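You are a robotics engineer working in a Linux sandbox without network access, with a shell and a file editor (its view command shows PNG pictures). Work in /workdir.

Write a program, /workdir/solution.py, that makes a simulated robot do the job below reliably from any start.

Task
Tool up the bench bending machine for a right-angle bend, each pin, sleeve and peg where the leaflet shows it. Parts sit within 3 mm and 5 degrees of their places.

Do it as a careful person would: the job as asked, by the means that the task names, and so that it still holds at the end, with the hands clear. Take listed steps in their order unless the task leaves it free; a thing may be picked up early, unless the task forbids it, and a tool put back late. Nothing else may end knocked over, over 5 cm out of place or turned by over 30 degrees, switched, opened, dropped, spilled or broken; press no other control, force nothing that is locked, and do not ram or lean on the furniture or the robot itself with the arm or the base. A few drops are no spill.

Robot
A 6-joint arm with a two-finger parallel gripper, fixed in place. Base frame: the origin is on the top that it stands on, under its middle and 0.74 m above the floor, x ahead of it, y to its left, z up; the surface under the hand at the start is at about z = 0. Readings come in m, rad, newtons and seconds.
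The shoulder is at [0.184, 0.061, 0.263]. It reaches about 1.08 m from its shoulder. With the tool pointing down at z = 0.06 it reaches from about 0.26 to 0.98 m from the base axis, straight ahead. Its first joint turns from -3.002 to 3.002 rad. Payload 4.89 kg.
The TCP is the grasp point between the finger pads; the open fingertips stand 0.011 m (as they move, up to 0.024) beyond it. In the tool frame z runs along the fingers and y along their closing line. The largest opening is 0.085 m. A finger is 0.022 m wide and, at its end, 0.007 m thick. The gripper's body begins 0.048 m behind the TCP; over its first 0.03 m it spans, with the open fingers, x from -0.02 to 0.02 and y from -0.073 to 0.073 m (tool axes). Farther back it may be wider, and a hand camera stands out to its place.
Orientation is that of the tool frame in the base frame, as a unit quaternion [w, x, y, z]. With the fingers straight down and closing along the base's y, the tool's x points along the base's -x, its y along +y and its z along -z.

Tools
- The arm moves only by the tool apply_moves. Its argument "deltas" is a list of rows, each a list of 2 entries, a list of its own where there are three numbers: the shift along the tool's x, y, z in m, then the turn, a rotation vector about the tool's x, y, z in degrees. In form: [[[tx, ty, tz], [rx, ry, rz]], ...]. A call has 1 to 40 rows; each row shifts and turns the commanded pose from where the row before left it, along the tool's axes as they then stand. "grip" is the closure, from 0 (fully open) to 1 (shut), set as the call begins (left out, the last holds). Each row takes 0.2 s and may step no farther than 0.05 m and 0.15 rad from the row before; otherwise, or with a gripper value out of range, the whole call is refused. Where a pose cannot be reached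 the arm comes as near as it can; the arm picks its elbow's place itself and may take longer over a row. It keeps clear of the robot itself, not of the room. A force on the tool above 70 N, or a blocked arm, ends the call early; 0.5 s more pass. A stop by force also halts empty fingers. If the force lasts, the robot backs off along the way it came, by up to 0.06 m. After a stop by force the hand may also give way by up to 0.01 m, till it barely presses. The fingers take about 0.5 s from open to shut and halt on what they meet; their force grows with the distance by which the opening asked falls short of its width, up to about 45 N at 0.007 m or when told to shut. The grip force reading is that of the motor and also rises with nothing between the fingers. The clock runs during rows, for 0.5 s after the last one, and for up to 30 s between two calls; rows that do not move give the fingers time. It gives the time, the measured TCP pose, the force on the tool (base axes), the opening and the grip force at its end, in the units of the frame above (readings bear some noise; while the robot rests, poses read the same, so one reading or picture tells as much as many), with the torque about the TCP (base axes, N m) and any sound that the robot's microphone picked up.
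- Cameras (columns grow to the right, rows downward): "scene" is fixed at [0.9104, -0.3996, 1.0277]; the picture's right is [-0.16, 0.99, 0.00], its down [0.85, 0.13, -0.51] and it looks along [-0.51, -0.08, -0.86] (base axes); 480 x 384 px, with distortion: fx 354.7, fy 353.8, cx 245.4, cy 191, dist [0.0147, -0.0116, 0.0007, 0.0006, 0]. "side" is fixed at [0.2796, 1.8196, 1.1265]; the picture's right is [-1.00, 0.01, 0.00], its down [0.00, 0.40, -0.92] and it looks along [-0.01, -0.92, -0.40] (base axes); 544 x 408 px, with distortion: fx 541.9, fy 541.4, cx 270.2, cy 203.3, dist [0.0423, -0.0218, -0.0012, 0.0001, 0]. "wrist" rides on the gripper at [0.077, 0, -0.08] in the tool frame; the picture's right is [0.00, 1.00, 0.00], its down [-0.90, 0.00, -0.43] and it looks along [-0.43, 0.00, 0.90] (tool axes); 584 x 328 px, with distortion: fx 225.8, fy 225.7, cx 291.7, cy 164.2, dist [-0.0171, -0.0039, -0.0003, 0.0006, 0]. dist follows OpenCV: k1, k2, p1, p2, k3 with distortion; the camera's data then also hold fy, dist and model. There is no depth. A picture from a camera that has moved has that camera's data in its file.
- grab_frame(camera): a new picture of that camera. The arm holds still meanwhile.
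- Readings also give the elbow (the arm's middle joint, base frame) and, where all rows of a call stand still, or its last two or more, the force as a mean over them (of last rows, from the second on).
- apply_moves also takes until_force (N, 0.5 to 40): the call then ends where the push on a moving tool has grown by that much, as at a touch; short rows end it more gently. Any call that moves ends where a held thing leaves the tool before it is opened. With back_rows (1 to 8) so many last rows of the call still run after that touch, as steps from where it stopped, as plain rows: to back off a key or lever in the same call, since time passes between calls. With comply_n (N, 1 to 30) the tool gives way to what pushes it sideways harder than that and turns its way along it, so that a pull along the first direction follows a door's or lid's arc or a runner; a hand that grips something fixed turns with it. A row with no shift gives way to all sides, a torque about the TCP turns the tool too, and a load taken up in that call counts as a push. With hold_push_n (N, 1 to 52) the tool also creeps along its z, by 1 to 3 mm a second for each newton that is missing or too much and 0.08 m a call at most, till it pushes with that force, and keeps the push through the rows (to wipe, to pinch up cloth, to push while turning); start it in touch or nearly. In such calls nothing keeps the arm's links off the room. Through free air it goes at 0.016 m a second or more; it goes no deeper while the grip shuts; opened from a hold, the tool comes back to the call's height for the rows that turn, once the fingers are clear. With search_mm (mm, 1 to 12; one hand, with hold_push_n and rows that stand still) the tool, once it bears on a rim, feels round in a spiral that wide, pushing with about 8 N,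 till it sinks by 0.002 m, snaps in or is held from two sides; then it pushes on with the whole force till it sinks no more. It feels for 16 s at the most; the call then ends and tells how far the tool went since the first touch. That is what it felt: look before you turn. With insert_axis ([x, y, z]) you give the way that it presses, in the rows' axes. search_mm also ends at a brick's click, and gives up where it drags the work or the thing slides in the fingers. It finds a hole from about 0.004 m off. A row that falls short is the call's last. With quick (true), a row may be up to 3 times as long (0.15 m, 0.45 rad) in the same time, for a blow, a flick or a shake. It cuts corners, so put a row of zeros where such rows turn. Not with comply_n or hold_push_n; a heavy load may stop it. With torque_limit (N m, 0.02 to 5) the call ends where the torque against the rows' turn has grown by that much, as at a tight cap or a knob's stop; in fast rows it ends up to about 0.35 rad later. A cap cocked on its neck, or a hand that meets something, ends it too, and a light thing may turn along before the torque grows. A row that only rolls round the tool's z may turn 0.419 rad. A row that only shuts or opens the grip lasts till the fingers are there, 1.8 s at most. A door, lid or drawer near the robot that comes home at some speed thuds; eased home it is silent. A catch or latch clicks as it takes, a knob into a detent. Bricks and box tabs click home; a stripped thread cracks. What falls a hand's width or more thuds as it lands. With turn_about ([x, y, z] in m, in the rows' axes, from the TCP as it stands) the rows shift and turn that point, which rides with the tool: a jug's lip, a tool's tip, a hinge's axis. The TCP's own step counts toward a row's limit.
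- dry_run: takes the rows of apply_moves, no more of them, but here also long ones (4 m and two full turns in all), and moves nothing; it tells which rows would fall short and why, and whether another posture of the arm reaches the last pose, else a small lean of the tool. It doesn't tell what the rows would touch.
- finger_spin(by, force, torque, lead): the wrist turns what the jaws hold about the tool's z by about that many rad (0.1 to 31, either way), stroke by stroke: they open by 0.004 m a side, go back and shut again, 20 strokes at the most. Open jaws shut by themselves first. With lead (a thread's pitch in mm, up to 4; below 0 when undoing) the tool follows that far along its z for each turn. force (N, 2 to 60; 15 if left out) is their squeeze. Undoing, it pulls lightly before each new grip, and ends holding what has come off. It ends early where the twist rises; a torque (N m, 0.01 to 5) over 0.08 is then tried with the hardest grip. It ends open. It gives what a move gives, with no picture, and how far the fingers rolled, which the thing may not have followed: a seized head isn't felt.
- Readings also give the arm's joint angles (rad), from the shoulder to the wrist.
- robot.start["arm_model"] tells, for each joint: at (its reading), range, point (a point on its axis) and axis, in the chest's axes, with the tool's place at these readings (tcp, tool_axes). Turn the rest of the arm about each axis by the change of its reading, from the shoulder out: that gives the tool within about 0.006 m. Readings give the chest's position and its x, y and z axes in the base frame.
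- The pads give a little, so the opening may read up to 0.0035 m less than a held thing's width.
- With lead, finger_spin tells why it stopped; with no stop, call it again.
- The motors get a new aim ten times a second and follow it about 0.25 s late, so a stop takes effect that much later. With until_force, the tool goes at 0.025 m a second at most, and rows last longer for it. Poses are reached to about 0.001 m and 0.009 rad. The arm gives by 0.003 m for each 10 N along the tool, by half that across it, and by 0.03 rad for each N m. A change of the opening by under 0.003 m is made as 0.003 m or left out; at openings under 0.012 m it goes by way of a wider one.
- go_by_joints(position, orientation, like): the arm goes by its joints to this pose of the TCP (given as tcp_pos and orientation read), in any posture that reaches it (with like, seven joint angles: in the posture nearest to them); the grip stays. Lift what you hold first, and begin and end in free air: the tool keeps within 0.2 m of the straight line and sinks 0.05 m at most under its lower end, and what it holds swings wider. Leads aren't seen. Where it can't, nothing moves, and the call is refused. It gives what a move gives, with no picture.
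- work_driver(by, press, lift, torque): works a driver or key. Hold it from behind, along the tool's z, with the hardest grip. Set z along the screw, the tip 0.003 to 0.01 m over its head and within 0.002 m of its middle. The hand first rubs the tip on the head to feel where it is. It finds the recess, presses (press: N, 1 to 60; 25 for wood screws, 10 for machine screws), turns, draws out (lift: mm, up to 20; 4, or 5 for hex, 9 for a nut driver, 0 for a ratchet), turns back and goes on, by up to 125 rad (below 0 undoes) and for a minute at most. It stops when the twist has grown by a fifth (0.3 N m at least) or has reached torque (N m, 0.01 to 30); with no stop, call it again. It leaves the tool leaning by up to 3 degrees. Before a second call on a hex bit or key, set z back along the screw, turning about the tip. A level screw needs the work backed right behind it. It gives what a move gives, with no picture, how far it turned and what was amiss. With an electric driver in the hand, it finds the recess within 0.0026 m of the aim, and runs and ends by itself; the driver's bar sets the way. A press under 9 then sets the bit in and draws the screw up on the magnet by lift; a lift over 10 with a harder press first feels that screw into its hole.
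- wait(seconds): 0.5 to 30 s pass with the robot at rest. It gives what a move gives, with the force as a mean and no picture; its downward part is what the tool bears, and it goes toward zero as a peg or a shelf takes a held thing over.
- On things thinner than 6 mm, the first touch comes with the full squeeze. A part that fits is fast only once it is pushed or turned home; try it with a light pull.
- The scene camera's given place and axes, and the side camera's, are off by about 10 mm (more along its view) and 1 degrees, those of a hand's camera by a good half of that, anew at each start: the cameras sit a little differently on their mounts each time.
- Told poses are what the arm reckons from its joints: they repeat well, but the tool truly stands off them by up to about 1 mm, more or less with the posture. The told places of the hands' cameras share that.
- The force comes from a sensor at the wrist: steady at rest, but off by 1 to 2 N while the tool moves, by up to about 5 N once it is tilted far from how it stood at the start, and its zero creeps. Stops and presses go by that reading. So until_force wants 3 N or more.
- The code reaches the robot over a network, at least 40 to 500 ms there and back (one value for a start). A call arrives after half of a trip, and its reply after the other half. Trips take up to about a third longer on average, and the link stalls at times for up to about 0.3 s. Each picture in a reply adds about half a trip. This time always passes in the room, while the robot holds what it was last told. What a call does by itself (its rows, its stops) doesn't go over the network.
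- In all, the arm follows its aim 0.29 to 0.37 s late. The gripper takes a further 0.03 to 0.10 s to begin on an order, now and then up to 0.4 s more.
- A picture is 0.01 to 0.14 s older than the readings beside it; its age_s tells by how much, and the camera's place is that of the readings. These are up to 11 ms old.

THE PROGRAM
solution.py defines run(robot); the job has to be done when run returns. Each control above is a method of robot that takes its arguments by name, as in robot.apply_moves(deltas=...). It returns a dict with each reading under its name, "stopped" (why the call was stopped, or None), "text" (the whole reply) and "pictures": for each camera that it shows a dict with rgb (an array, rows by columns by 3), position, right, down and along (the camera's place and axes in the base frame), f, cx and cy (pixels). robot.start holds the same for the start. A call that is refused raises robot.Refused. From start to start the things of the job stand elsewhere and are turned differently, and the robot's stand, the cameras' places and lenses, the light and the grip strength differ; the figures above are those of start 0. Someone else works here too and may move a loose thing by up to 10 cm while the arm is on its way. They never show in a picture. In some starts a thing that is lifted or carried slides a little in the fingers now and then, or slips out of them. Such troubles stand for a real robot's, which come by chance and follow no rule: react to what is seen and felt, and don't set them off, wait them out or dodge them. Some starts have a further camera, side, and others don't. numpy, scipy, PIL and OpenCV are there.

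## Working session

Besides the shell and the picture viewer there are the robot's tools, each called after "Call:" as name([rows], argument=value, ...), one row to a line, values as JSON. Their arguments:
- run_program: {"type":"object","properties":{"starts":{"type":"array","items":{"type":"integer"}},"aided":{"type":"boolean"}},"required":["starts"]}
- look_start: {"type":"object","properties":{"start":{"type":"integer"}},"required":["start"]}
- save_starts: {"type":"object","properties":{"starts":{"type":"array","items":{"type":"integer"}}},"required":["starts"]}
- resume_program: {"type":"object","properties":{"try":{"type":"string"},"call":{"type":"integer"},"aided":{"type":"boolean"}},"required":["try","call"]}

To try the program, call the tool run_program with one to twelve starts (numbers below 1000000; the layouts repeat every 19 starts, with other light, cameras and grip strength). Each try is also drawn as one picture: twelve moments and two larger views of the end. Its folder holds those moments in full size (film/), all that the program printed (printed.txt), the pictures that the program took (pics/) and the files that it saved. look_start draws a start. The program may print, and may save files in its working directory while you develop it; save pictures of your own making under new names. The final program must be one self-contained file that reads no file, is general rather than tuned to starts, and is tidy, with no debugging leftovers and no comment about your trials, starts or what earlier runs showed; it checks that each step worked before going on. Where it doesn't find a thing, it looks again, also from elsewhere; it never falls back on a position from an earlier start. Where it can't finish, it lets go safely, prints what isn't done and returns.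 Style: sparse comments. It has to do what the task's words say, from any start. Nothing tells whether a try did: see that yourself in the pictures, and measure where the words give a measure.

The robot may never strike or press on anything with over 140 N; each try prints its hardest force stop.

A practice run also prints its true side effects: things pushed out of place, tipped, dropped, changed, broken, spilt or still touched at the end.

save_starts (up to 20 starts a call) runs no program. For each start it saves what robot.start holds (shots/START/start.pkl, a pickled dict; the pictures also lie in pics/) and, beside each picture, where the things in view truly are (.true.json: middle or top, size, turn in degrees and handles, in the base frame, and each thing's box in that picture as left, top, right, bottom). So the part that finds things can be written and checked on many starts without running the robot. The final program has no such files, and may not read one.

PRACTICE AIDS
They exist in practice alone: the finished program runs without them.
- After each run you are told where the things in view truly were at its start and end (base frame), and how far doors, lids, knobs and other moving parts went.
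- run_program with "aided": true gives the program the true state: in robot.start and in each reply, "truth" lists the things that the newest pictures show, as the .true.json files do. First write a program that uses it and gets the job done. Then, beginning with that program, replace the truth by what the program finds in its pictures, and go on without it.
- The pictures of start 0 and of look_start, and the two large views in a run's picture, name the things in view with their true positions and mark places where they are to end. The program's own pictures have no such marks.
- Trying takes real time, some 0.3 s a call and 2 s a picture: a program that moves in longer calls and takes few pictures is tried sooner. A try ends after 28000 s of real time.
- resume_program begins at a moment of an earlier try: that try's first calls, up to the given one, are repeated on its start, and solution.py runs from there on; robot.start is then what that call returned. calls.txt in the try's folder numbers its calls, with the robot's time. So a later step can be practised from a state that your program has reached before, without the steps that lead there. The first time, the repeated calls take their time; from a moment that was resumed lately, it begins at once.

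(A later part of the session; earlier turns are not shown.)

```bash
cd /workdir && sed -n 1,290p src/60_job.py
```

```text
# ---------------------------------------------------------------- the job

# The leaflet's steps. A slot's height is that of the part's middle; depth is how far it goes in or over.
Slot = namedtuple('Slot', 'step kind name place height depth')
SETUP = [Slot(0, PIN, 'in the centre of the turntable', (0, 0), 0.081, 0.030),
         Slot(0, PIN, 'front right in the turntable', (0.058, -0.058), 0.081, 0.030),
         Slot(0, PIN, 'in the left rail', (-0.138, -0.058), 0.081, 0.030),
         Slot(1, STOP, 'on the pin in the left rail', (-0.138, -0.058), 0.091, 0.048),
         Slot(1, ROLLER, 'on the front right pin', (0.058, -0.058), 0.087, 0.048),
         Slot(1, FORMER, 'on the centre pin', (0, 0), 0.087, 0.048),
         Slot(2, PEG, 'in the 90 degree hole', (0, 0.114), 0.074, 0.022)]
KINDS = (FORMER, PEG, STOP, ROLLER, PIN)
SURE, LIKELY = 0.3, 0.17


class Pilot:
    """Moves the hand about the bench without touching anything, and takes pictures."""

    def __init__(self, robot):
        self.robot, self.arm, self.rng = robot, Arm(robot), np.random.default_rng(0)
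        self.world, self.held, self.mount = None, None, np.zeros(6)
        self.eye = View(robot.start['pictures']['wrist'])
        self.eye.mask_hand(OPEN)

    def posture(self):
        q = inverse(*self.arm.aim, self.arm.q[4] < 0)
        return self.arm.q if np.isnan(q[0]) else q

    def route(self, start, goal, margin=0.015):
        """A free path that stays above the loose parts, except near its ends."""
        def room(q):
            height = lowest(*forward(q), self.arm.opening, self.held) - HEADROOM
            return np.c_[self.world.clearance(q, self.arm.opening, self.held), margin + height / 4]

        first, last = room(np.array([start, goal])) - 0.001

        def free(q):
            need = np.minimum(first + 0.04 * norm(q - start)[:, None], last + 0.04 * norm(q - goal)[:, None])
            return np.all(room(q) >= np.minimum(need, margin), 1) & (np.sin(q[:, 4]) * np.sign(goal[4]) > 0.24)

        return find_path(start, goal, free, self.rng)

    def travel(self, goal):
        if goal[4] * self.arm.q[4] < 0:
            self.flip_wrist(goal)
        for _ in range(3):
            path = self.route(self.posture(), goal)
            if path is None:
                self.rise(0.04)
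            elif self.arm.follow([pose for a, b in zip(path, path[1:]) for pose in poses_along(a, b)]):
                return
            elif self.arm.stopped:
                raise Trouble('stopped on the way: %s' % self.arm.stopped)
        raise Trouble('no way there')

    def flip_wrist(self, goal):
        """Takes the wrist through its stretched posture, high up and clear of everything."""
        here = self.posture()
        middle = (here + goal) / 2
        options = np.clip(middle + self.rng.normal(0, [0.4, 0.3, 0.3, 0.4, 0, 0.3], (300, 6)), LOW, HIGH)
        sweeps = np.repeat(options[:, None], 5, 1)
        sweeps[..., 4] = np.linspace(0.35, -0.35, 5) * np.sign(here[4])
        postures = sweeps.reshape(-1, 6)
        good = self.world.clearance(postures, self.arm.opening, self.held) > 0.06
        good &= (mast_gap(postures) > 0.03) & (forward(postures)[0][:, 2] > 0.3)
        for sweep in sorted(sweeps[good.reshape(-1, 5).all(1)], key=lambda sweep: norm(sweep[2] - middle))[:3]:
            self.travel(sweep[0])
            if self.arm.swing(sweep[-1]):
                return
        raise Trouble('the wrist would not turn over')

    def rise(self, height):
        """Goes straight up, as far as that is no tighter than where the hand is."""
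        p, axes = self.arm.aim
        steps = p + np.linspace(0, height, 9)[:, None] * UP
        room = self.world.clearance(inverse(steps, np.tile(axes, (9, 1, 1)), self.arm.q[4] < 0),
                                    self.arm.opening, self.held)
        reached = np.argmin(np.r_[room > min(max(room[0], -0.02) - 0.001, 0.002), False])
        if reached > 1:
            self.arm.line(steps[reached - 1], until_force=20)

    def open_to(self, width):
        if abs(width - self.arm.opening) > 0.003:
            if self.world.clearance(self.posture(), width)[0] < 0.004:
                self.rise(0.05)
            self.arm.grip(width)

    def snap(self):
        view = View(self.robot.grab_frame(camera='wrist')['pictures']['wrist'])
        view.mount(self.mount)
        view.mask_hand(self.arm.opening)
        view.mask_arm(self.arm.q)
        return view

    def viewpoints(self, aims, distances, count):
        """Free postures from which the hand camera looks at one of the aims, with the camera's place and axes."""
        rng = self.rng
        axes = tool_axes(rng.uniform(-np.pi, np.pi, count), rng.uniform(-0.6, 0.6, count),
                         rng.uniform(-0.35, 0.35, count))
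        sight = apply(axes, unit(CAMERA_AXES[:, 2] - 0.15 * CAMERA_AXES[:, 1]))
        eyes = aims[rng.integers(len(aims), size=count)] - sight * rng.uniform(*distances, (count, 1))
        p = eyes - apply(axes, CAMERA_PLACE)
        q = inverse(p, axes, self.arm.q[4] < 0)
        facing = np.arctan2(*(self.world.machine.origin - AXIS)[1::-1])
        good = (np.abs(np.abs(q[:, 4]) - np.pi / 2) < 0.9) & (np.abs(q[:, 0] - facing) < 1.7) & (q[:, 0] > -2.2)
        good &= lowest(p, axes, OPEN) > HEADROOM + 0.01
        good[good] = self.world.clearance(q[good], OPEN) > 0.02
        return q[good], eyes[good], axes[good] @ CAMERA_AXES

    def in_sight(self, q, eye, axes, points, skip):
        seen = self.eye.shows(self.eye.lens((points - eye) @ axes)) & (unit(eye - points)[:, 2] > 0.35)
        rays = string_of(points[seen] + 0.012 * unit(eye - points[seen]), eye + 0 * points[seen], 16)[:, :-2]
        centres, radii = body_balls(q)
        seen[seen] = ((self.world.gap(rays, skip).min(1) > -0.003)
                      & (rod_gap(centres, eye, points[seen, None]) > radii).all(1))
        return seen

    def look_at(self, spots, distances, count, need=1.0, skip=None):
        """Pictures that between them show the spots from several sides."""
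        self.open_to(OPEN)
        q, eyes, axes = (each[:200] for each in self.viewpoints(spots, distances, 2500))
        if not len(q):
            return []
        rays = eyes[:, None] - spots
        seen = (np.array([self.in_sight(*option, spots, skip) for option in zip(q, eyes, axes)])
                & (norm(rays) < 1.3 * distances[1]))
        seen = seen * np.clip((unit(rays)[..., 2] - 0.25) / 0.4, 0, 1) ** 2
        worth, postures, views = seen * need / norm(rays) * np.exp(-0.1 * norm(q - self.arm.q))[:, None], [], []
        for _ in range(count):
            k = np.argmax(worth.sum(1))
            postures.append(q[k])
            worth *= 1 - seen[k] * (0.6 + 0.4 * np.exp(-(norm(unit(rays) - unit(rays[k])) / 0.4) ** 2))
            worth *= np.minimum(norm((axes - axes[k]).reshape(-1, 9)) / 2 + norm(eyes - eyes[k]), 1)[:, None]
        while postures:
            goal = postures.pop(np.argmin(norm((np.array(postures) - self.arm.q) * [2, 1, 1, 1, 1, 0.7])))
            try:
                self.travel(goal)
            except Trouble:
                continue
            views.append(self.snap())
        return views


class Surveyor(Pilot):
    """Finds the machine and keeps track of the things around it."""

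    def __init__(self, robot):
        super().__init__(robot)
        self.sightings, self.bench, self.faint = [], None, 0.08

    def finder(self, views, without=None):
        return Finder(views, self.world.without(without), self.bench)

    def learn(self, views):
        """Improves the machine's place and the camera's mount from the holes in the pictures."""
        for view in views:
            view.mount(self.mount)
            found = sight_holes(view, self.world.machine, HOLES)
            if len(found) >= 4:
                self.sightings.append((view, *map(np.array, zip(*found))))
                self.world.machine, self.mount = calibrate(self.sightings, self.world.machine, self.mount)
        for view in views:
            view.mount(self.mount)

    def confirm_machine(self, guess):
        self.world, self.sightings, self.mount = World(guess), [], np.zeros(6)
        for view in self.look_at(guess.world(planar([-0.15, 0.15], [[-0.12], [0.12]], TOP).reshape(-1, 3)),
                                 (0.36, 0.46), 1):
            _, frame = match_machine(view, guess.origin, 0.35, 0.003, np.radians(np.arange(0, 360, 3)))
            score, frame = match_machine(view, frame.origin, 0.22, 0.0015,
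                                         frame.yaw + np.radians(np.arange(-3, 3.1, 0.5)))
            if score > 0.35:
                self.world.machine = frame
                self.learn([view])
        return self.sightings and len(self.sightings[0][1]) >= 7

    def find_machine(self):
        arm = self.arm
        arm.line(arm.p + UP * max(0.33 - arm.p[2], 0.005), step=0.04, grip=0.0)
        views = [View(picture) for picture in self.robot.start['pictures'].values()]
        bearing = np.arctan2(*(arm.p - AXIS)[1::-1])
        for aside in (0, 0.6, -0.6, 1.2, -1.2, None):
            guesses = [match_machine(view, (0.1, 0), 1.1, 0.004, np.radians(np.arange(0, 360, 3))) for view in views]
            for score, guess in sorted(guesses, key=lambda guess: -guess[0]):
                if score > 0.38 and self.confirm_machine(guess):
                    return
            if aside is not None:
                self.world = World(Frame(*(AXIS + rot(Z, bearing)[:, 0])[:2], bearing - np.pi / 2))
                q = inverse(rot(Z, bearing + aside) @ [0.45, 0, 0.12] + AXIS, tool_axes(bearing + aside + np.pi, 0.4))
                if self.world.clearance(q, OPEN)[0] > 0:
                    self.travel(q)
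                views = [self.snap()]
        raise Trouble('the machine is nowhere to be seen')

    def study_machine(self, distances, count):
        views = self.look_at(self.world.machine.world(planar(HOLES[:, 0], HOLES[:, 1], TOP)), distances, count)
        self.learn(views)
        return views

    def scan(self, near, distance, count):
        """Pictures of the bench around a place."""
        spots = bench_grid(self.world.machine, min(distance / 6, 0.05)).reshape(-1, 3)
        spots = spots[norm((spots - near)[:, :2]) < distance]
        spots[:, 2] = self.world.height(spots) + 0.015
        spots = spots[spots[:, 2] < 0.1]
        need = 1 + 2 * (norm((spots - near)[:, :2]) < 0.6 * distance)
        return self.look_at(spots, (0.36, 0.5) if distance > 0.25 else (0.25, 0.35), count, need)

    def survey(self):
        world = self.world
        views = self.study_machine((0.3, 0.4), 2)
        for _ in range(3):
            more = self.scan(world.machine.origin, 0.75, 9)
            views += more
            self.learn(more)
            for view in views:
                view.mount(self.mount)
            self.bench = bench_tint(views, world.machine)
            if not world.leaflet:
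                merit, leaflet = self.finder(views).leaflet()
                world.leaflet = leaflet if merit > SURE else None
            self.find_holder(views)
            if world.leaflet and world.holder:
                break
        world.ceiling = 0.085
        for kind in self.missing():
            merit, part = self.finder(views).seek(kind, False, world.machine.origin, 1)
            if merit > LIKELY:
                world.parts.append(part)
                if merit < SURE or abs(part.axis[2]) not in (0, 1):
                    self.examine(part)
        world.ceiling = 0
        self.study_machine((0.17, 0.25), 3)
        self.search(world.machine.origin, [0.75] * 2)

    def find_holder(self, views):
        known, self.world.holder = self.world.holder, None
        merit, holder = self.finder(views).holder()
        self.world.holder = holder if merit > 0.4 else known

    def missing(self):
        return [kind for kind in KINDS
                for _ in range(sum(slot.kind is kind for slot in SETUP)
                               - sum(part.kind is kind for part in self.world.parts))]

    def examine(self, part):
        """Looks closely at a part from three sides; returns it as it is found there, or None."""
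        line = part.centre + np.linspace(-0.5, 1, 4)[:, None] * part.half * part.axis
        line = line[line[:, 2] >= np.minimum(self.world.without(part).height(line), line[:, 2].max())]
        finder = self.finder(self.look_at(line, (0.17, 0.27), 3, skip=part), part)
        self.world.parts.remove(part)
        if not finder.views:
            return None
        merit, found = best_of([finder.refit(part), finder.seek(part.kind, True, part.centre, 0.05)])
        if merit > (0.2 if part.kind is PIN else LIKELY):
            self.world.parts.append(found)
            return found

    def recheck(self, views):
        """Examines the parts that seem to have left their places; returns whether there were any."""
        doubted = [part for part in self.world.parts
                   if any(view.shows(view.project(part.centre)) for view in views) and not self.slot_of(part)
                   and self.finder(views, part).misses(part, self.faint)]
        for part in doubted:
            found = self.examine(part)
            if found and norm(found.centre - part.centre) < 0.004:
                self.faint -= 0.03  # a false alarm: the pictures are poor
        return bool(doubted)

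    def search(self, near, distances=(0.17, 0.35, 0.75)):
        """Looks for missing parts in widening circles."""
        mirages = []
        for distance in distances:
            if not self.missing():
                return
            views = self.scan(near, distance, 3 + int(distance * 8))
            if not views:
                continue
            self.find_holder(views)
            self.recheck(views)
            for kind in self.missing():
                finder = self.finder(views)
                merit, part = finder.seek(kind, False, near, distance + 0.15, mirages)
                if merit < SURE:
                    merit, part = best_of([(merit, part), finder.seek(kind, True, near, distance + 0.15, mirages)])
                if merit > LIKELY:
                    self.world.parts.append(part)
                    if not self.examine(part):
                        mirages.append(part)
```

```bash
cd /workdir && sed -n 290,549p src/60_job.py
```

```text
    def goal(self, slot):
        return Part(slot.kind, self.world.machine.world([*slot.place, slot.height]))

    def slot_of(self, part):
        for slot in SETUP:
            off = part.centre - self.goal(slot).centre
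            if slot.kind is part.kind and norm(off[:2]) < 0.003 and abs(off[2]) < 0.0025 and abs(part.axis[2]) > 0.997:
                return slot

    def loose(self, kind):
        return [part for part in self.world.parts if part.kind is kind and not self.slot_of(part)]


class Job(Surveyor):
    def holding(self):
        return abs(self.arm.opening + 0.0005 - self.held.span) < 0.0035

    def approach(self, part, grasp):
        """Goes to the start of a grasp and returns the part as seen from there, or None if things have moved."""
        self.open_to(grasp.width)
        self.travel(grasp.entry)
        view = self.snap()
        finder = self.finder([view], part)
        if self.recheck([view]):
            return None
        if not finder.shows(part):
            return part
        return finder.fit(part, 0.002 * np.eye(3)[:2], [] if part.upright() else [0.05 * UP])

    def pick(self, part, grasp):
        arm = self.arm
        p, axes = grasp.way[-1]
        if not arm.follow(grasp.way[1:], 0.02, until_force=6):
            arm.follow(grasp.way[:1], 0.02, until_force=20)
            raise Trouble('something is in the way of the fingers')
        arm.settle(p, axes, grasp.held.centre)
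        self.held = part.seen_from(arm.p, arm.axes).clamped(grasp.held.span)
        self.held.axis *= np.sign(self.held.axis @ grasp.held.axis)
        arm.grip(0)
        gripped = self.holding()
        if not gripped or not arm.follow(grasp.way[1::-1], 0.02, until_force=35) and self.holding():
            self.held = None
            arm.grip(grasp.width)
            arm.follow(grasp.way[:1], 0.02, until_force=20)
            raise Trouble('it does not come free' if gripped else 'the fingers missed')
        self.world.parts.remove(part)
        if arm.stopped:
            raise Trouble('it slipped out of the fingers')

    def check_grip(self, doubt):
        """Sees how the part sits between the pads."""
        if not self.holding():
            raise Trouble('it slipped out of the fingers')
        p, axes = self.arm.p, self.arm.axes
        seen = self.finder([self.snap()]).in_hand(self.held.moved(p, axes), np.cross(axes[:, 1], UP), doubt)
        self.held.centre = seen.seen_from(p, axes).centre

    def lower(self, place, depth):
        """Lowers the held part on to or into its place; returns whether it is there or far enough in."""
        arm, (seat, axes) = self.arm, place.way[-1]
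        above = seat + (depth + 0.006) * UP
        if arm.line(above, axes, until_force=6):
            arm.settle(above, axes, self.held.centre - self.held.half * self.held.axis)
            arm.line(arm.aim[0] - (depth + (0.006 if place.short else 0.008)) * UP, until_force=7)
        if not depth:
            return arm.p[2] - seat[2] < 0.03
        for force, options in ((10, {'search_mm': 5}), (30, {})):
            left = arm.p[2] - seat[2]
            if self.holding() and left > 0.003 and left < depth + (0.008 if options else -0.005):
                arm.press(force, **options)
        return arm.p[2] - seat[2] < depth / 2

    def put(self, goal, place, depth):
        arm = self.arm
        for attempt in range(2):
            self.travel(place.entry)
            self.check_grip(attempt > 0)
            options = places(self.world, self.held, goal, depth, place.entry, 0.009)
            if not options:
                break
            place = min(options, key=lambda option: norm(turn_between(option.way[0][1], place.way[0][1])))
            if norm(turn_between(arm.axes, place.way[0][1])) > 0.05:
                self.travel(place.entry)
            there = self.lower(place, depth)
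            if not self.holding():
                raise Trouble('it slipped out of the fingers')
            if there:
                left = self.held.moved(*place.way[-1])
                arm.grip(place.width)
                self.held = None
                self.world.parts.append(
                    Part(goal.kind, goal.centre, left.axis * ([1, 1, 0] if not goal.upright() else UP)))
                arm.line(arm.aim[0] * [1, 1, 0] + (place.way[0][0][2] + 0.015) * UP)
                return self.world.parts[-1]
            arm.line(arm.aim[0] * [1, 1, 0] + place.way[0][0][2] * UP, until_force=40)
        raise Trouble('it would not go in')

    def set_down(self):
        """Puts the held part on a free spot of the bench."""
        held = self.held
        spots = free_spots(self.world, held.moved(*self.arm.aim))
        for (axis, height), spot in itertools.product(stances(held) + [(UP, held.half)], spots):
            goal = Part(held.kind, spot + height * UP, axis)
            for place in places(self.world, held, goal, 0, self.posture())[:1]:
                return self.put(goal, place, 0)
        raise Trouble('there is nowhere to put it')

    def press_home(self, part):
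        """Pushes a part that stands in its hole down with the shut fingertips; returns by how much it stays proud."""
        yaw, lean, flip = map(np.ravel, np.meshgrid(
            np.arange(24) * np.pi / 12, np.radians([-20, -10, 0, 10, 20]), [False, True]))
        axes = tool_axes(yaw, lean)
        top = part.centre + part.half * UP
        p = top - tip_reach(0) * axes[..., 2] + 0.011 * np.abs(np.sin(lean))[:, None] * UP
        ways = np.stack([p + 0.035 * UP, p], 1)
        q = inverse(ways[:, 0], axes, flip)
        cost = strain(q) + 3 * np.abs(lean) + 0.1 * norm(q - self.arm.q)
        cost[way_clearance(self.world, ways, axes, flip, 0, part) < 0.004] = np.inf
        if np.isinf(cost.min()):
            raise Trouble('the fingertips cannot get at it')
        k = np.argmin(cost)
        self.open_to(0)
        self.travel(q[k])
        self.arm.line(p[k] - 0.002 * UP, until_force=7)
        for give in (0, 0.00012, 0.00012):  # a side load would leave the part cocked
            self.arm.press(48, give)
        proud = self.arm.p[2] - p[k, 2]
        self.arm.line(self.arm.p + 0.04 * UP)
        return proud

    def in_hole(self, part, slot):
        off = part.centre - self.goal(slot).centre
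        return not part.kind.bore and part.axis[2] > 0.98 and norm(off[:2]) < 0.005 and off[2] < slot.depth - 0.004

    def verify(self, part):
        """Checks a part that was just put down, more closely if the first look leaves a doubt."""
        finder = self.finder([self.snap()], part)
        seen = finder.fit(part, 0.002 * np.eye(3), [] if part.upright() else [0.05 * UP])
        if not finder.shows(part) or finder.merit(seen) < LIKELY or norm(seen.centre - part.centre) > 0.0025:
            self.examine(part)

    def advance(self, slot, tries):
        """One step towards filling a slot; each try that failed before leads to another grasp."""
        world, goal = self.world, self.goal(slot)
        loose = self.loose(slot.kind)
        for part in loose:
            if self.in_hole(part, slot) and tries % 3 < 2:
                self.press_home(part)
                self.examine(part)
                raise Trouble('it stood proud')
        loose.sort(key=lambda part: -world.gap(part.centre[None] + 0.03 * UP, part)[0] - (part.centre[2] > 0.06))
        first = tries // 2 % max(len(loose), 1)
        for part in loose[first:] + loose[:first]:
            steps = list(itertools.islice(plan_steps(world, part, goal, slot.depth, self.rng), 1 + tries))
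            if steps:
                break
        else:
            for part in loose:
                self.examine(part)
            raise Trouble('it cannot be taken' if loose else 'it was not found')
        stop, grasp, place = steps[-1]
        seen = self.approach(part, grasp)
        if not seen:
            return
        shift, spin = seen.centre - part.centre, rot(Z, np.arcsin(np.cross(part.axis, seen.axis)[2]))
        part.centre, part.axis = seen.centre, seen.axis
        if norm(shift) > 0.004 or spin[0, 0] < 0.995:
            return
        way = [(part.centre + spin @ (p + shift - part.centre), spin @ axes) for p, axes in grasp.way]
        self.arm.follow(way[:1], 0.02)
        try:
            self.pick(part, grasp._replace(way=way))
        except Trouble:
            if not self.held:
                self.examine(part)
            raise
        part = self.put(stop, place, slot.depth if stop is goal else 0)
        if stop is goal and slot.kind is PEG and abs(self.press_home(part)) > 0.002:
            self.examine(part)
        else:
            self.verify(part)

    def let_go(self):
        """Ends with empty fingers; what they still hold is put on the bench."""
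        for _ in range(3):
            if self.held:
                self.arm.rest()
            if self.held and self.holding():
                try:
                    self.rise(0.05)
                    self.verify(self.set_down())
                except Trouble as trouble:
                    print('Putting a part down: %s' % trouble)
        if self.held:
            if self.holding():
                self.arm.line(self.arm.p * [1, 1, 0], until_force=6)
            self.held = None
            self.arm.grip(min(self.arm.opening + 0.02, OPEN))
            self.rise(0.1)

    def open_slots(self):
        filled = [self.slot_of(part) for part in self.world.parts]
        return [slot for slot in SETUP if slot not in filled]

    def inspect(self):
        """Looks over what sits on the machine; what is not in its place counts as loose again."""
        seated = [part for part in self.world.parts if self.slot_of(part) and part.kind is not PIN]
        views = seated and self.look_at(
            np.array([part.centre + (part.half + 0.002) * UP for part in seated]), (0.2, 0.3), 3)
        for part in seated if views else ():
            finder = self.finder(views, part)
            seen = finder.fit(part, 0.002 * np.eye(3))
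            if finder.merit(seen) < LIKELY or not self.slot_of(seen):
                self.examine(part)

    def fill(self, slot):
        failures, in_a_row, searches = 0, 0, 0
        for _ in range(20):
            if slot not in self.open_slots() or failures > 11 or searches > 2:
                return
            missing = len(self.missing())
            try:
                self.advance(slot, in_a_row)
                in_a_row = 0
            except Trouble as trouble:
                print('The %s %s: %s' % (slot.kind.name, slot.name, trouble))
                failures, in_a_row = failures + 1, in_a_row + 1
            near = self.arm.p
            self.let_go()
            if len(self.missing()) > missing or slot in self.open_slots() and not self.loose(slot.kind):
                self.search(near)
                searches += not self.loose(slot.kind)

    def work(self):
        self.find_machine()
        self.survey()
        for _ in range(2):
            for slot in SETUP:
                if not any(other.place == slot.place and other.step < slot.step for other in self.open_slots()):
                    self.fill(slot)
            self.inspect()
            if not self.open_slots():
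                return

    def withdraw(self):
        if self.sightings:
            self.let_go()
            self.rise(0.1)


def run(robot):
    job = Job(robot)
    for stage in (job.work, job.withdraw):
        try:
            stage()
        except Trouble as trouble:
            print('Stopped: %s' % trouble)
    for slot in job.open_slots() if job.world else SETUP:
        print('Not done: %s %s' % (slot.kind.name, slot.name))
```

```bash
cd /workdir && cat src/50_robot.py; wc -l runs/036_start70020/calls.txt; ls runs/036_start70020/pics | grep png | wc -l; head -5 runs/036_start70020/calls.txt
```

```text
# ---------------------------------------------------------------- driving the robot

STILL = [[0, 0, 0], [0, 0, 0]]


class Arm:
    """Keeps track of the commanded pose, from which the rows of a move count."""

    def __init__(self, robot):
        self.robot = robot
        self.read(robot.start)
        self.aim = self.p, self.axes

    def read(self, reply):
        w, x, y, z = reply['orientation']
        self.p, self.axes = np.array(reply['tcp_pos'], float), Rotation.from_quat([x, y, z, w]).as_matrix()
        self.q = np.delete(np.array(reply['joint angles'], float), 2)
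        self.opening, self.force = float(reply['opening']), np.array(reply['contact_force'], float)
        self.stopped, self.text = reply['stopped'], reply['text']

    def move(self, rows, **options):
        try:
            self.read(self.robot.apply_moves(deltas=rows, **options))
        except self.robot.Refused as refusal:
            raise Trouble('a move was refused: %s' % refusal)

    def rows(self, poses, step, swing):
        rows, (p, axes) = [], self.aim
        for next_p, next_axes in poses:
            rotvec = turn_between(axes, next_axes)
            count = int(max(norm(next_p - p) / step, norm(rotvec) / swing)) + 1
            for k in range(count):
                shift = (axes @ turn(rotvec * k / count)).T @ (next_p - p) / count
                rows.append([shift.tolist(), np.degrees(rotvec / count).tolist()])
            p, axes = next_p, next_axes
        return rows

    def follow(self, poses, step=0.045, swing=0.14, **options):
        """Runs through the poses; False if the arm stopped or fell short."""
        rows = self.rows(poses, step, swing)
        for first in range(0, len(rows), 40):
            self.move(rows[first:first + 40], **options)
            if self.stopped or 'out of reach' in self.text:
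                self.aim = self.p, self.axes
                return False
        self.aim = poses[-1]
        if norm(self.p - self.aim[0]) > 0.0025 or norm(turn_between(self.axes, self.aim[1])) > 0.015:
            self.aim = self.p, self.axes
        return True

    def line(self, p, axes=None, step=0.02, **options):
        return self.follow([(np.array(p, float), self.aim[1] if axes is None else axes)], step, 0.08, **options)

    def settle(self, p, axes, point):
        """Nudges the aim until a point that rides with the tool is where the pose would put it."""
        for _ in range(3):
            miss = p + axes @ point - self.p - self.axes @ point
            if norm(miss) < 0.0004 or not self.line(self.aim[0] + 0.7 * miss):
                break

    def grip(self, width):
        self.move([STILL], grip=float(np.clip(1 - width / OPEN, 0, 1)))

    def rest(self):
        self.move([STILL])

    def press(self, force, give=0.0, **options):
        """Pushes straight down, whichever way the hand leans; it yields to a side load by give (m per N)."""
        aside = [(self.axes.T @ (self.force * [give, give, 0]) / 6).tolist(), [0, 0, 0]] if give else STILL
        self.move([aside] * 6 + [STILL] * 2, hold_push_n=force, insert_axis=(-self.axes[2]).tolist(), **options)
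        self.aim = self.p, self.axes

    def swing(self, q):
        p, axes = forward(q)
        x, y, z, w = Rotation.from_matrix(axes).as_quat().tolist()
        try:
            self.read(self.robot.go_by_joints(position=p.tolist(), orientation=[w, x, y, z],
                                              like=np.insert(q, 2, 0).tolist()))
        except self.robot.Refused:
            return False
        self.aim = (p, axes) if norm(self.p - p) < 0.0025 else (self.p, self.axes)
        if self.stopped:
            raise Trouble('stopped on the way: %s' % self.stopped)
        return self.q[4] * q[4] > 0


def poses_along(a, b, step=0.04, swing=0.12):
    """Tool poses on the straight way between two postures, one to a row, easing in and out."""
    q = np.linspace(a, b, 60)
    p, axes = forward(q)
    turns = Rotation.from_matrix(np.swapaxes(axes[:-1], 1, 2) @ axes[1:]).magnitude()
    effort = np.r_[0, np.cumsum(np.max([norm(np.diff(p, axis=0)) / step, turns / swing,
                                        np.abs(np.diff(q, axis=0)).max(1) / 0.16], 0))]
    paces = np.r_[0.4, np.ones(int(effort[-1])), 0.4]
    share = np.interp(np.cumsum(paces) / paces.sum() * effort[-1], effort, np.linspace(0, 1, 60))
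    return list(zip(*forward(a + share[:, None] * (b - a))))


413 runs/036_start70020/calls.txt
102
1 1.0 s apply_moves
2 8.7 s apply_moves
3 8.9 s grab_frame
4 12.0 s apply_moves
5 12.2 s grab_frame
```

View /workdir/runs/036_start70020/film.png

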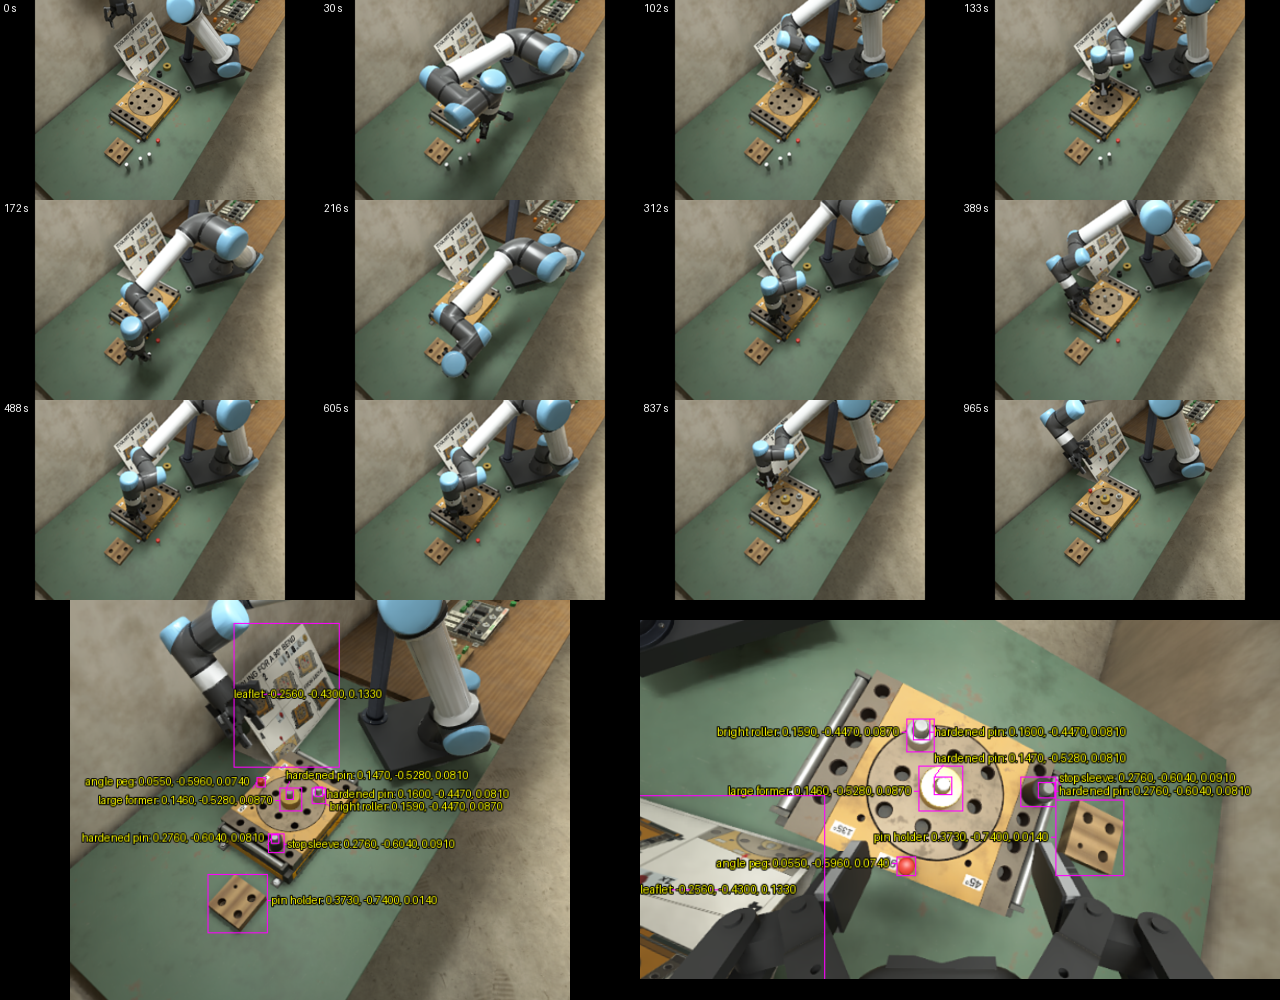

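```bash
cd /workdir && sed -n 120,330p runs/036_start70020/calls.txt | awk '{printf "%s:%s%s ", $1,$2, ($4=="grab_frame"?"[G]":"")}'; echo; ls runs/036_start70020/pics | grep png | tr '\n' ' '; cat dev/mont.py; cat dev/trace.py; cat dev/build.sh
```

```text
120:301.7 121:302.9 122:304.0 123:305.1 124:306.7 125:312.0 126:313.3 127:315.2 128:315.4[G] 129:317.2 130:319.1 131:319.3[G] 132:323.1 133:323.4[G] 134:330.8 135:331.0[G] 136:333.8 137:336.1 138:338.6 139:341.1 140:343.6 141:346.1 142:347.6 143:349.3 144:351.2 145:351.4[G] 146:356.2 147:356.5[G] 148:364.7 149:364.9[G] 150:367.8 151:369.6 152:372.0 153:374.5 154:377.1 155:379.6 156:381.1 157:382.8 158:384.9 159:385.1[G] 160:388.8 161:389.0[G] 162:392.8 163:393.0[G] 164:396.6 165:398.8 166:399.0[G] 167:400.5 168:404.4 169:405.6 170:406.7 171:407.8 172:409.1 173:413.0 174:414.3 175:414.6[G] 176:417.1 177:418.2 178:419.3 179:420.4 180:421.9 181:427.0 182:428.3 183:430.2 184:430.4[G] 185:432.1 186:434.0 187:434.2[G] 188:437.9 189:438.1[G] 190:444.3 191:444.6[G] 192:447.7 193:449.6 194:452.0 195:454.5 196:457.1 197:459.6 198:461.1 199:462.6 200:464.5 201:464.7[G] 202:468.7 203:469.0[G] 204:477.6 205:477.8[G] 206:480.7 207:482.6 208:485.0 209:487.5 210:490.0 211:492.5 212:494.0 213:495.8 214:497.6 215:497.8[G] 216:501.5 217:501.7[G] 218:507.5 219:507.8[G] 220:511.2 221:514.9 222:515.2[G] 223:516.8 224:520.7 225:521.9 226:523.0 227:524.3 228:528.2 229:529.5 230:529.8[G] 231:532.3 232:533.4 233:534.5 234:535.6 235:537.3 236:542.6 237:543.9 238:545.8 239:546.0[G] 240:547.8 241:550.5 242:550.7[G] 243:555.5 244:555.7[G] 245:564.4 246:564.6[G] 247:567.2 248:570.1 249:572.8 250:575.3 251:577.8 252:580.3 253:581.8 254:583.5 255:585.6 256:585.8[G] 257:589.9 258:590.1[G] 259:593.3 260:593.5[G] 261:596.0 262:597.9 263:600.3 264:602.8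 265:605.3 266:607.8 267:609.3 268:611.0 269:613.1 270:613.3[G] 271:617.2 272:617.4[G] 273:624.0 274:624.3[G] 275:627.7 276:633.0 277:634.9 278:641.8 279:642.0[G] 280:643.5 281:647.8 282:649.3 283:653.5 284:658.0 285:658.2[G] 286:660.8 287:663.9 288:665.6 289:667.8 290:668.0[G] 291:669.8 292:674.6 293:676.5 294:680.8 295:681.0[G] 296:682.5 297:687.0 298:688.1 299:689.2 300:690.3 301:692.3 302:696.7 303:700.4 304:700.7[G] 305:703.2 306:704.3 307:707.8 308:709.9 309:712.0 310:712.3[G] 311:714.8 312:720.4 313:722.3 314:730.0 315:730.2[G] 316:731.6 317:736.9 318:738.1 319:739.2 320:740.3 321:742.5 322:747.8 323:752.7 324:752.9[G] 325:754.9 326:756.0 327:757.1 328:758.2 329:761.5 330:767.8 
000_scene.png 000_side.png 000_wrist.png 004_wrist.png 006_wrist.png 009_wrist.png 011_wrist.png 014_wrist.png 016_wrist.png 019_wrist.png 022_wrist.png 024_wrist.png 027_wrist.png 031_wrist.png 034_wrist.png 037_wrist.png 039_wrist.png 042_wrist.png 049_wrist.png 056_wrist.png 065_wrist.png 068_wrist.png 071_wrist.png 075_wrist.png 078_wrist.png 096_wrist.png 098_wrist.png 101_wrist.png 103_wrist.png 106_wrist.png 108_wrist.png 111_wrist.png 114_wrist.png 121_wrist.png 128_wrist.png 131_wrist.png 133_wrist.png 136_wrist.png 139_wrist.png 146_wrist.png 156_wrist.png 159_wrist.png 161_wrist.png 164_wrist.png 175_wrist.png 177_wrist.png 179_wrist.png 190_wrist.png 193_wrist.png 195_wrist.png 198_wrist.png 208_wrist.png 217_wrist.png 220_wrist.png 223_wrist.png 225_wrist.png 236_wrist.png 238_wrist.png 240_wrist.png 251_wrist.png 253_wrist.png 255_wrist.png 259_wrist.png 267_wrist.png 277_wrist.png 280_wrist.png 282_wrist.png 284_wrist.png 295_wrist.png 297_wrist.png 299_wrist.png 310_wrist.png 312_wrist.png 314_wrist.png 320_wrist.png 326_wrist.png 331_wrist.png 337_wrist.png 346_wrist.png 352_wrist.png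 358_wrist.png 368_wrist.png 378_wrist.png 381_wrist.png 383_wrist.png 387_wrist.png 392_wrist.png 394_wrist.png 403_wrist.png 421_wrist.png 425_wrist.png 427_wrist.png 429_wrist.png 431_wrist.png 433_wrist.png 435_wrist.png 438_wrist.png 445_wrist.png 453_wrist.png 456_wrist.png 458_wrist.png 460_wrist.png import sys,cv2,numpy as np
def mont(ims,cols,scale=1):
    ims=[cv2.resize(i,None,fx=scale,fy=scale,interpolation=cv2.INTER_CUBIC) for i in ims]
    h=max(i.shape[0] for i in ims);w=max(i.shape[1] for i in ims)
    rows=(len(ims)+cols-1)//cols
    M=np.zeros((rows*h,cols*w,3),np.uint8)
    for k,i in enumerate(ims):
        M[k//cols*h:k//cols*h+i.shape[0],k%cols*w:k%cols*w+i.shape[1]]=i
    return M
if __name__=='__main__':
    out,cols,scale=sys.argv[1],int(sys.argv[2]),float(sys.argv[3])
    ims=[]
    for f in sys.argv[4:]:
        i=cv2.imread(f); cv2.putText(i,f.replace('pics/','').replace('runs/',''),(3,12),0,0.4,(0,255,255),1); ims.append(i)
    cv2.imwrite(out,mont(ims,cols,scale))


# ==== development tracing (not part of the final program)
import pickle, time, traceback
np.set_printoptions(precision=3, suppress=True, linewidth=170)
LOG = []; REC = []; T0 = time.time()
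def say(*a):
    LOG.append('%4d ' % (time.time() - T0) + ' '.join(str(x) for x in a))
def short(x):
    if isinstance(x, Part): return '%s@%s ax%s' % (x.kind.name[-6:], (x.centre * 1000).round(1), x.axis.round(2))
    if isinstance(x, Kind): return x.name
    if isinstance(x, Slot): return x.kind.name + ' ' + x.name
    if isinstance(x, Frame): return 'F%s %.1f' % ((x.origin[:2] * 1000).round(1), np.degrees(x.yaw))
    if isinstance(x, (Grasp, Place)): return 'cost %.1f lean %d %s' % (x.cost, np.degrees(np.arcsin(x.way[0][1][2, 0])), 'F' * int(x.entry[4] < 0))
    if isinstance(x, View): return 'v%d' % getattr(x, 'n', -1)
    if isinstance(x, (list, tuple)): return '[' + ', '.join(short(y) for y in x) + ']'
    if isinstance(x, (float, np.floating)): return '%.4g' % x
    if isinstance(x, np.ndarray) and x.size > 6: return 'arr%s' % (x.shape,)
    return str(x)
DEPTH = [0]; JOB = [None]
def wrap(cls, name, after=None, enter=False):
    f = getattr(cls, name)
    def g(self, *a, **k):
        if isinstance(self, Pilot): JOB[0] = self
        head = ' ' * DEPTH[0] + name + '(' + ', '.join(short(x) for x in list(a) + list(k.values())) + ')'
        if enter: say(head)
        DEPTH[0] += 1
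        try: r = f(self, *a, **k)
        except Exception as e:
            DEPTH[0] -= 1; say(head, '!!', repr(e)[:150]); raise
        DEPTH[0] -= 1
        if not enter or r is not None: say(head if not enter else ' ' * DEPTH[0] + name, '->', short(r), after(self, *a) if after else '')
        return r
    setattr(cls, name, g)
for n in ('seek', 'leaflet', 'holder'): wrap(Finder, n)
for n in ('advance', 'search', 'examine', 'inspect', 'put', 'set_down', 'verify', 'approach'): wrap(Job, n, enter=True)
for n in ('pick', 'press_home', 'recheck', 'look_at', 'flip_wrist', 'rise'): wrap(Job, n, lambda s, *a: 'p%s o%.4f' % ((s.arm.p * 1000).round(1), s.arm.opening))
wrap(Job, 'confirm_machine'); Job.confirm_machine = (lambda f: lambda s, g: bool(f(s, g)))(Surveyor.confirm_machine)
_cg = Job.check_grip
def check_grip(self, d):
    say(' ' * DEPTH[0] + 'believed', short(self.held), 'o%.4f' % self.arm.opening); return _cg(self, d)
Job.check_grip = check_grip
wrap(Job, 'check_grip', lambda s, d: short(s.held) + ' v%d' % (len(REC) - 1))
wrap(Job, 'lower', lambda s, pl, d: 'off %s f%s' % (((s.arm.p - pl.way[-1][0]) * 1000).round(1), s.arm.force.round(0)))
wrap(Arm, 'press', lambda s, *a: 'p%s f%s %s' % ((s.p * 1000).round(1), s.force.round(0), (s.stopped or '')[:90]))
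_follow = Arm.follow
def follow(self, *a, **k):
    r = _follow(self, *a, **k)
    if not r: say(' ' * DEPTH[0] + 'follow stopped', (self.p * 1000).round(1), (self.stopped or 'REACH %s' % self.q)[:110])
    return r
Arm.follow = follow
_merit = Finder.merit
def merit(self, part):
    m = _merit(self, part)
    import sys
    who = sys._getframe(1).f_code.co_name
    if who in ('verify', 'inspect', 'misses', 'in_hand') and (who != 'misses' or m < 0.2): say(' ' * DEPTH[0] + 'merit', who, '%.2f' % m, short(part))
    return m
Finder.merit = merit
_print = print; SAID = []
def print(*a):
    say('PRINT', *a); t = ' '.join(map(str, a)).replace('; the commanded pose is now the measured one', '')
    if t not in SAID and 'test drop' not in t: SAID.append(t); _print(t)
_init = View.__init__
def init(self, picture):
    _init(self, picture); self.picture = picture
View.__init__ = init
_snap = Pilot.snap
def snap(self):
    v = _snap(self); v.n = len(REC); w = self.world
    REC.append(dict(picture=dict(v.picture, rgb=cv2.imencode('.png', v.rgb)[1]), q=self.arm.q, p=self.arm.p, axes=self.arm.axes, opening=self.arm.opening, truth=TRUTH[0],
                    held=self.held and (self.held.kind.name, self.held.centre, self.held.axis), parts=[(p.kind.name, p.centre, p.axis) for p in w.parts],
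                    holder=w.holder and (*w.holder.origin[:2], w.holder.yaw), leaflet=w.leaflet and (*w.leaflet.origin[:2], w.leaflet.yaw)))
    return v
Pilot.snap = snap
_run = run
TRUTH = [None]; LATEST = {}
def true_loose(kind):
    return [(np.array(t['centre']), t['tilt']) for r in REC[-6:] for t in r['truth'] or [] if t['name'].endswith(kind.name)]
_ex = Job.examine
def examine(self, part):
    r = _ex(self, part); T = true_loose(part.kind)
    if T:
        c, tilt = min(T[::-1], key=lambda t: norm(t[0] - (r or part).centre))
        say(' ' * DEPTH[0] + 'TRUTH', 'found' if r else 'rejected', 'err %.1f' % (1000 * norm(c - (r or part).centre)), part.kind.name, 'local', (self.world.machine.local(c) * 1000).round(), 'tilt', tilt, 'v%d' % (len(REC) - 1))
    return r
Job.examine = examine
class Spy:
    def __init__(s, r): s.r = r
    def __getattr__(s, n): return getattr(s.r, n)
    def grab_frame(s, **k):
        reply = s.r.grab_frame(**k); TRUTH[0] = reply.get('truth'); return reply
def run(robot):
    robot = Spy(robot)
    try: _run(robot)
    except Exception: print(traceback.format_exc()[-900:])
    finally:
        job = JOB[0]; m = job.world.machine
        print('cpu', round(time.process_time()), 'views', len(REC), 'machine', short(m))
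        open('log.txt', 'w').write('\n'.join(LOG) + '\n')
        pickle.dump(dict(rec=REC, mount=job.mount, machine=(*m.origin[:2], m.yaw), truth=None, bench=job.bench), open('survey.pkl', 'wb'))
#!/bin/bash
cd /workdir; cat src/[0-9]*.py "$@" > solution.py; python3 -m py_compile solution.py && wc -l solution.py
```

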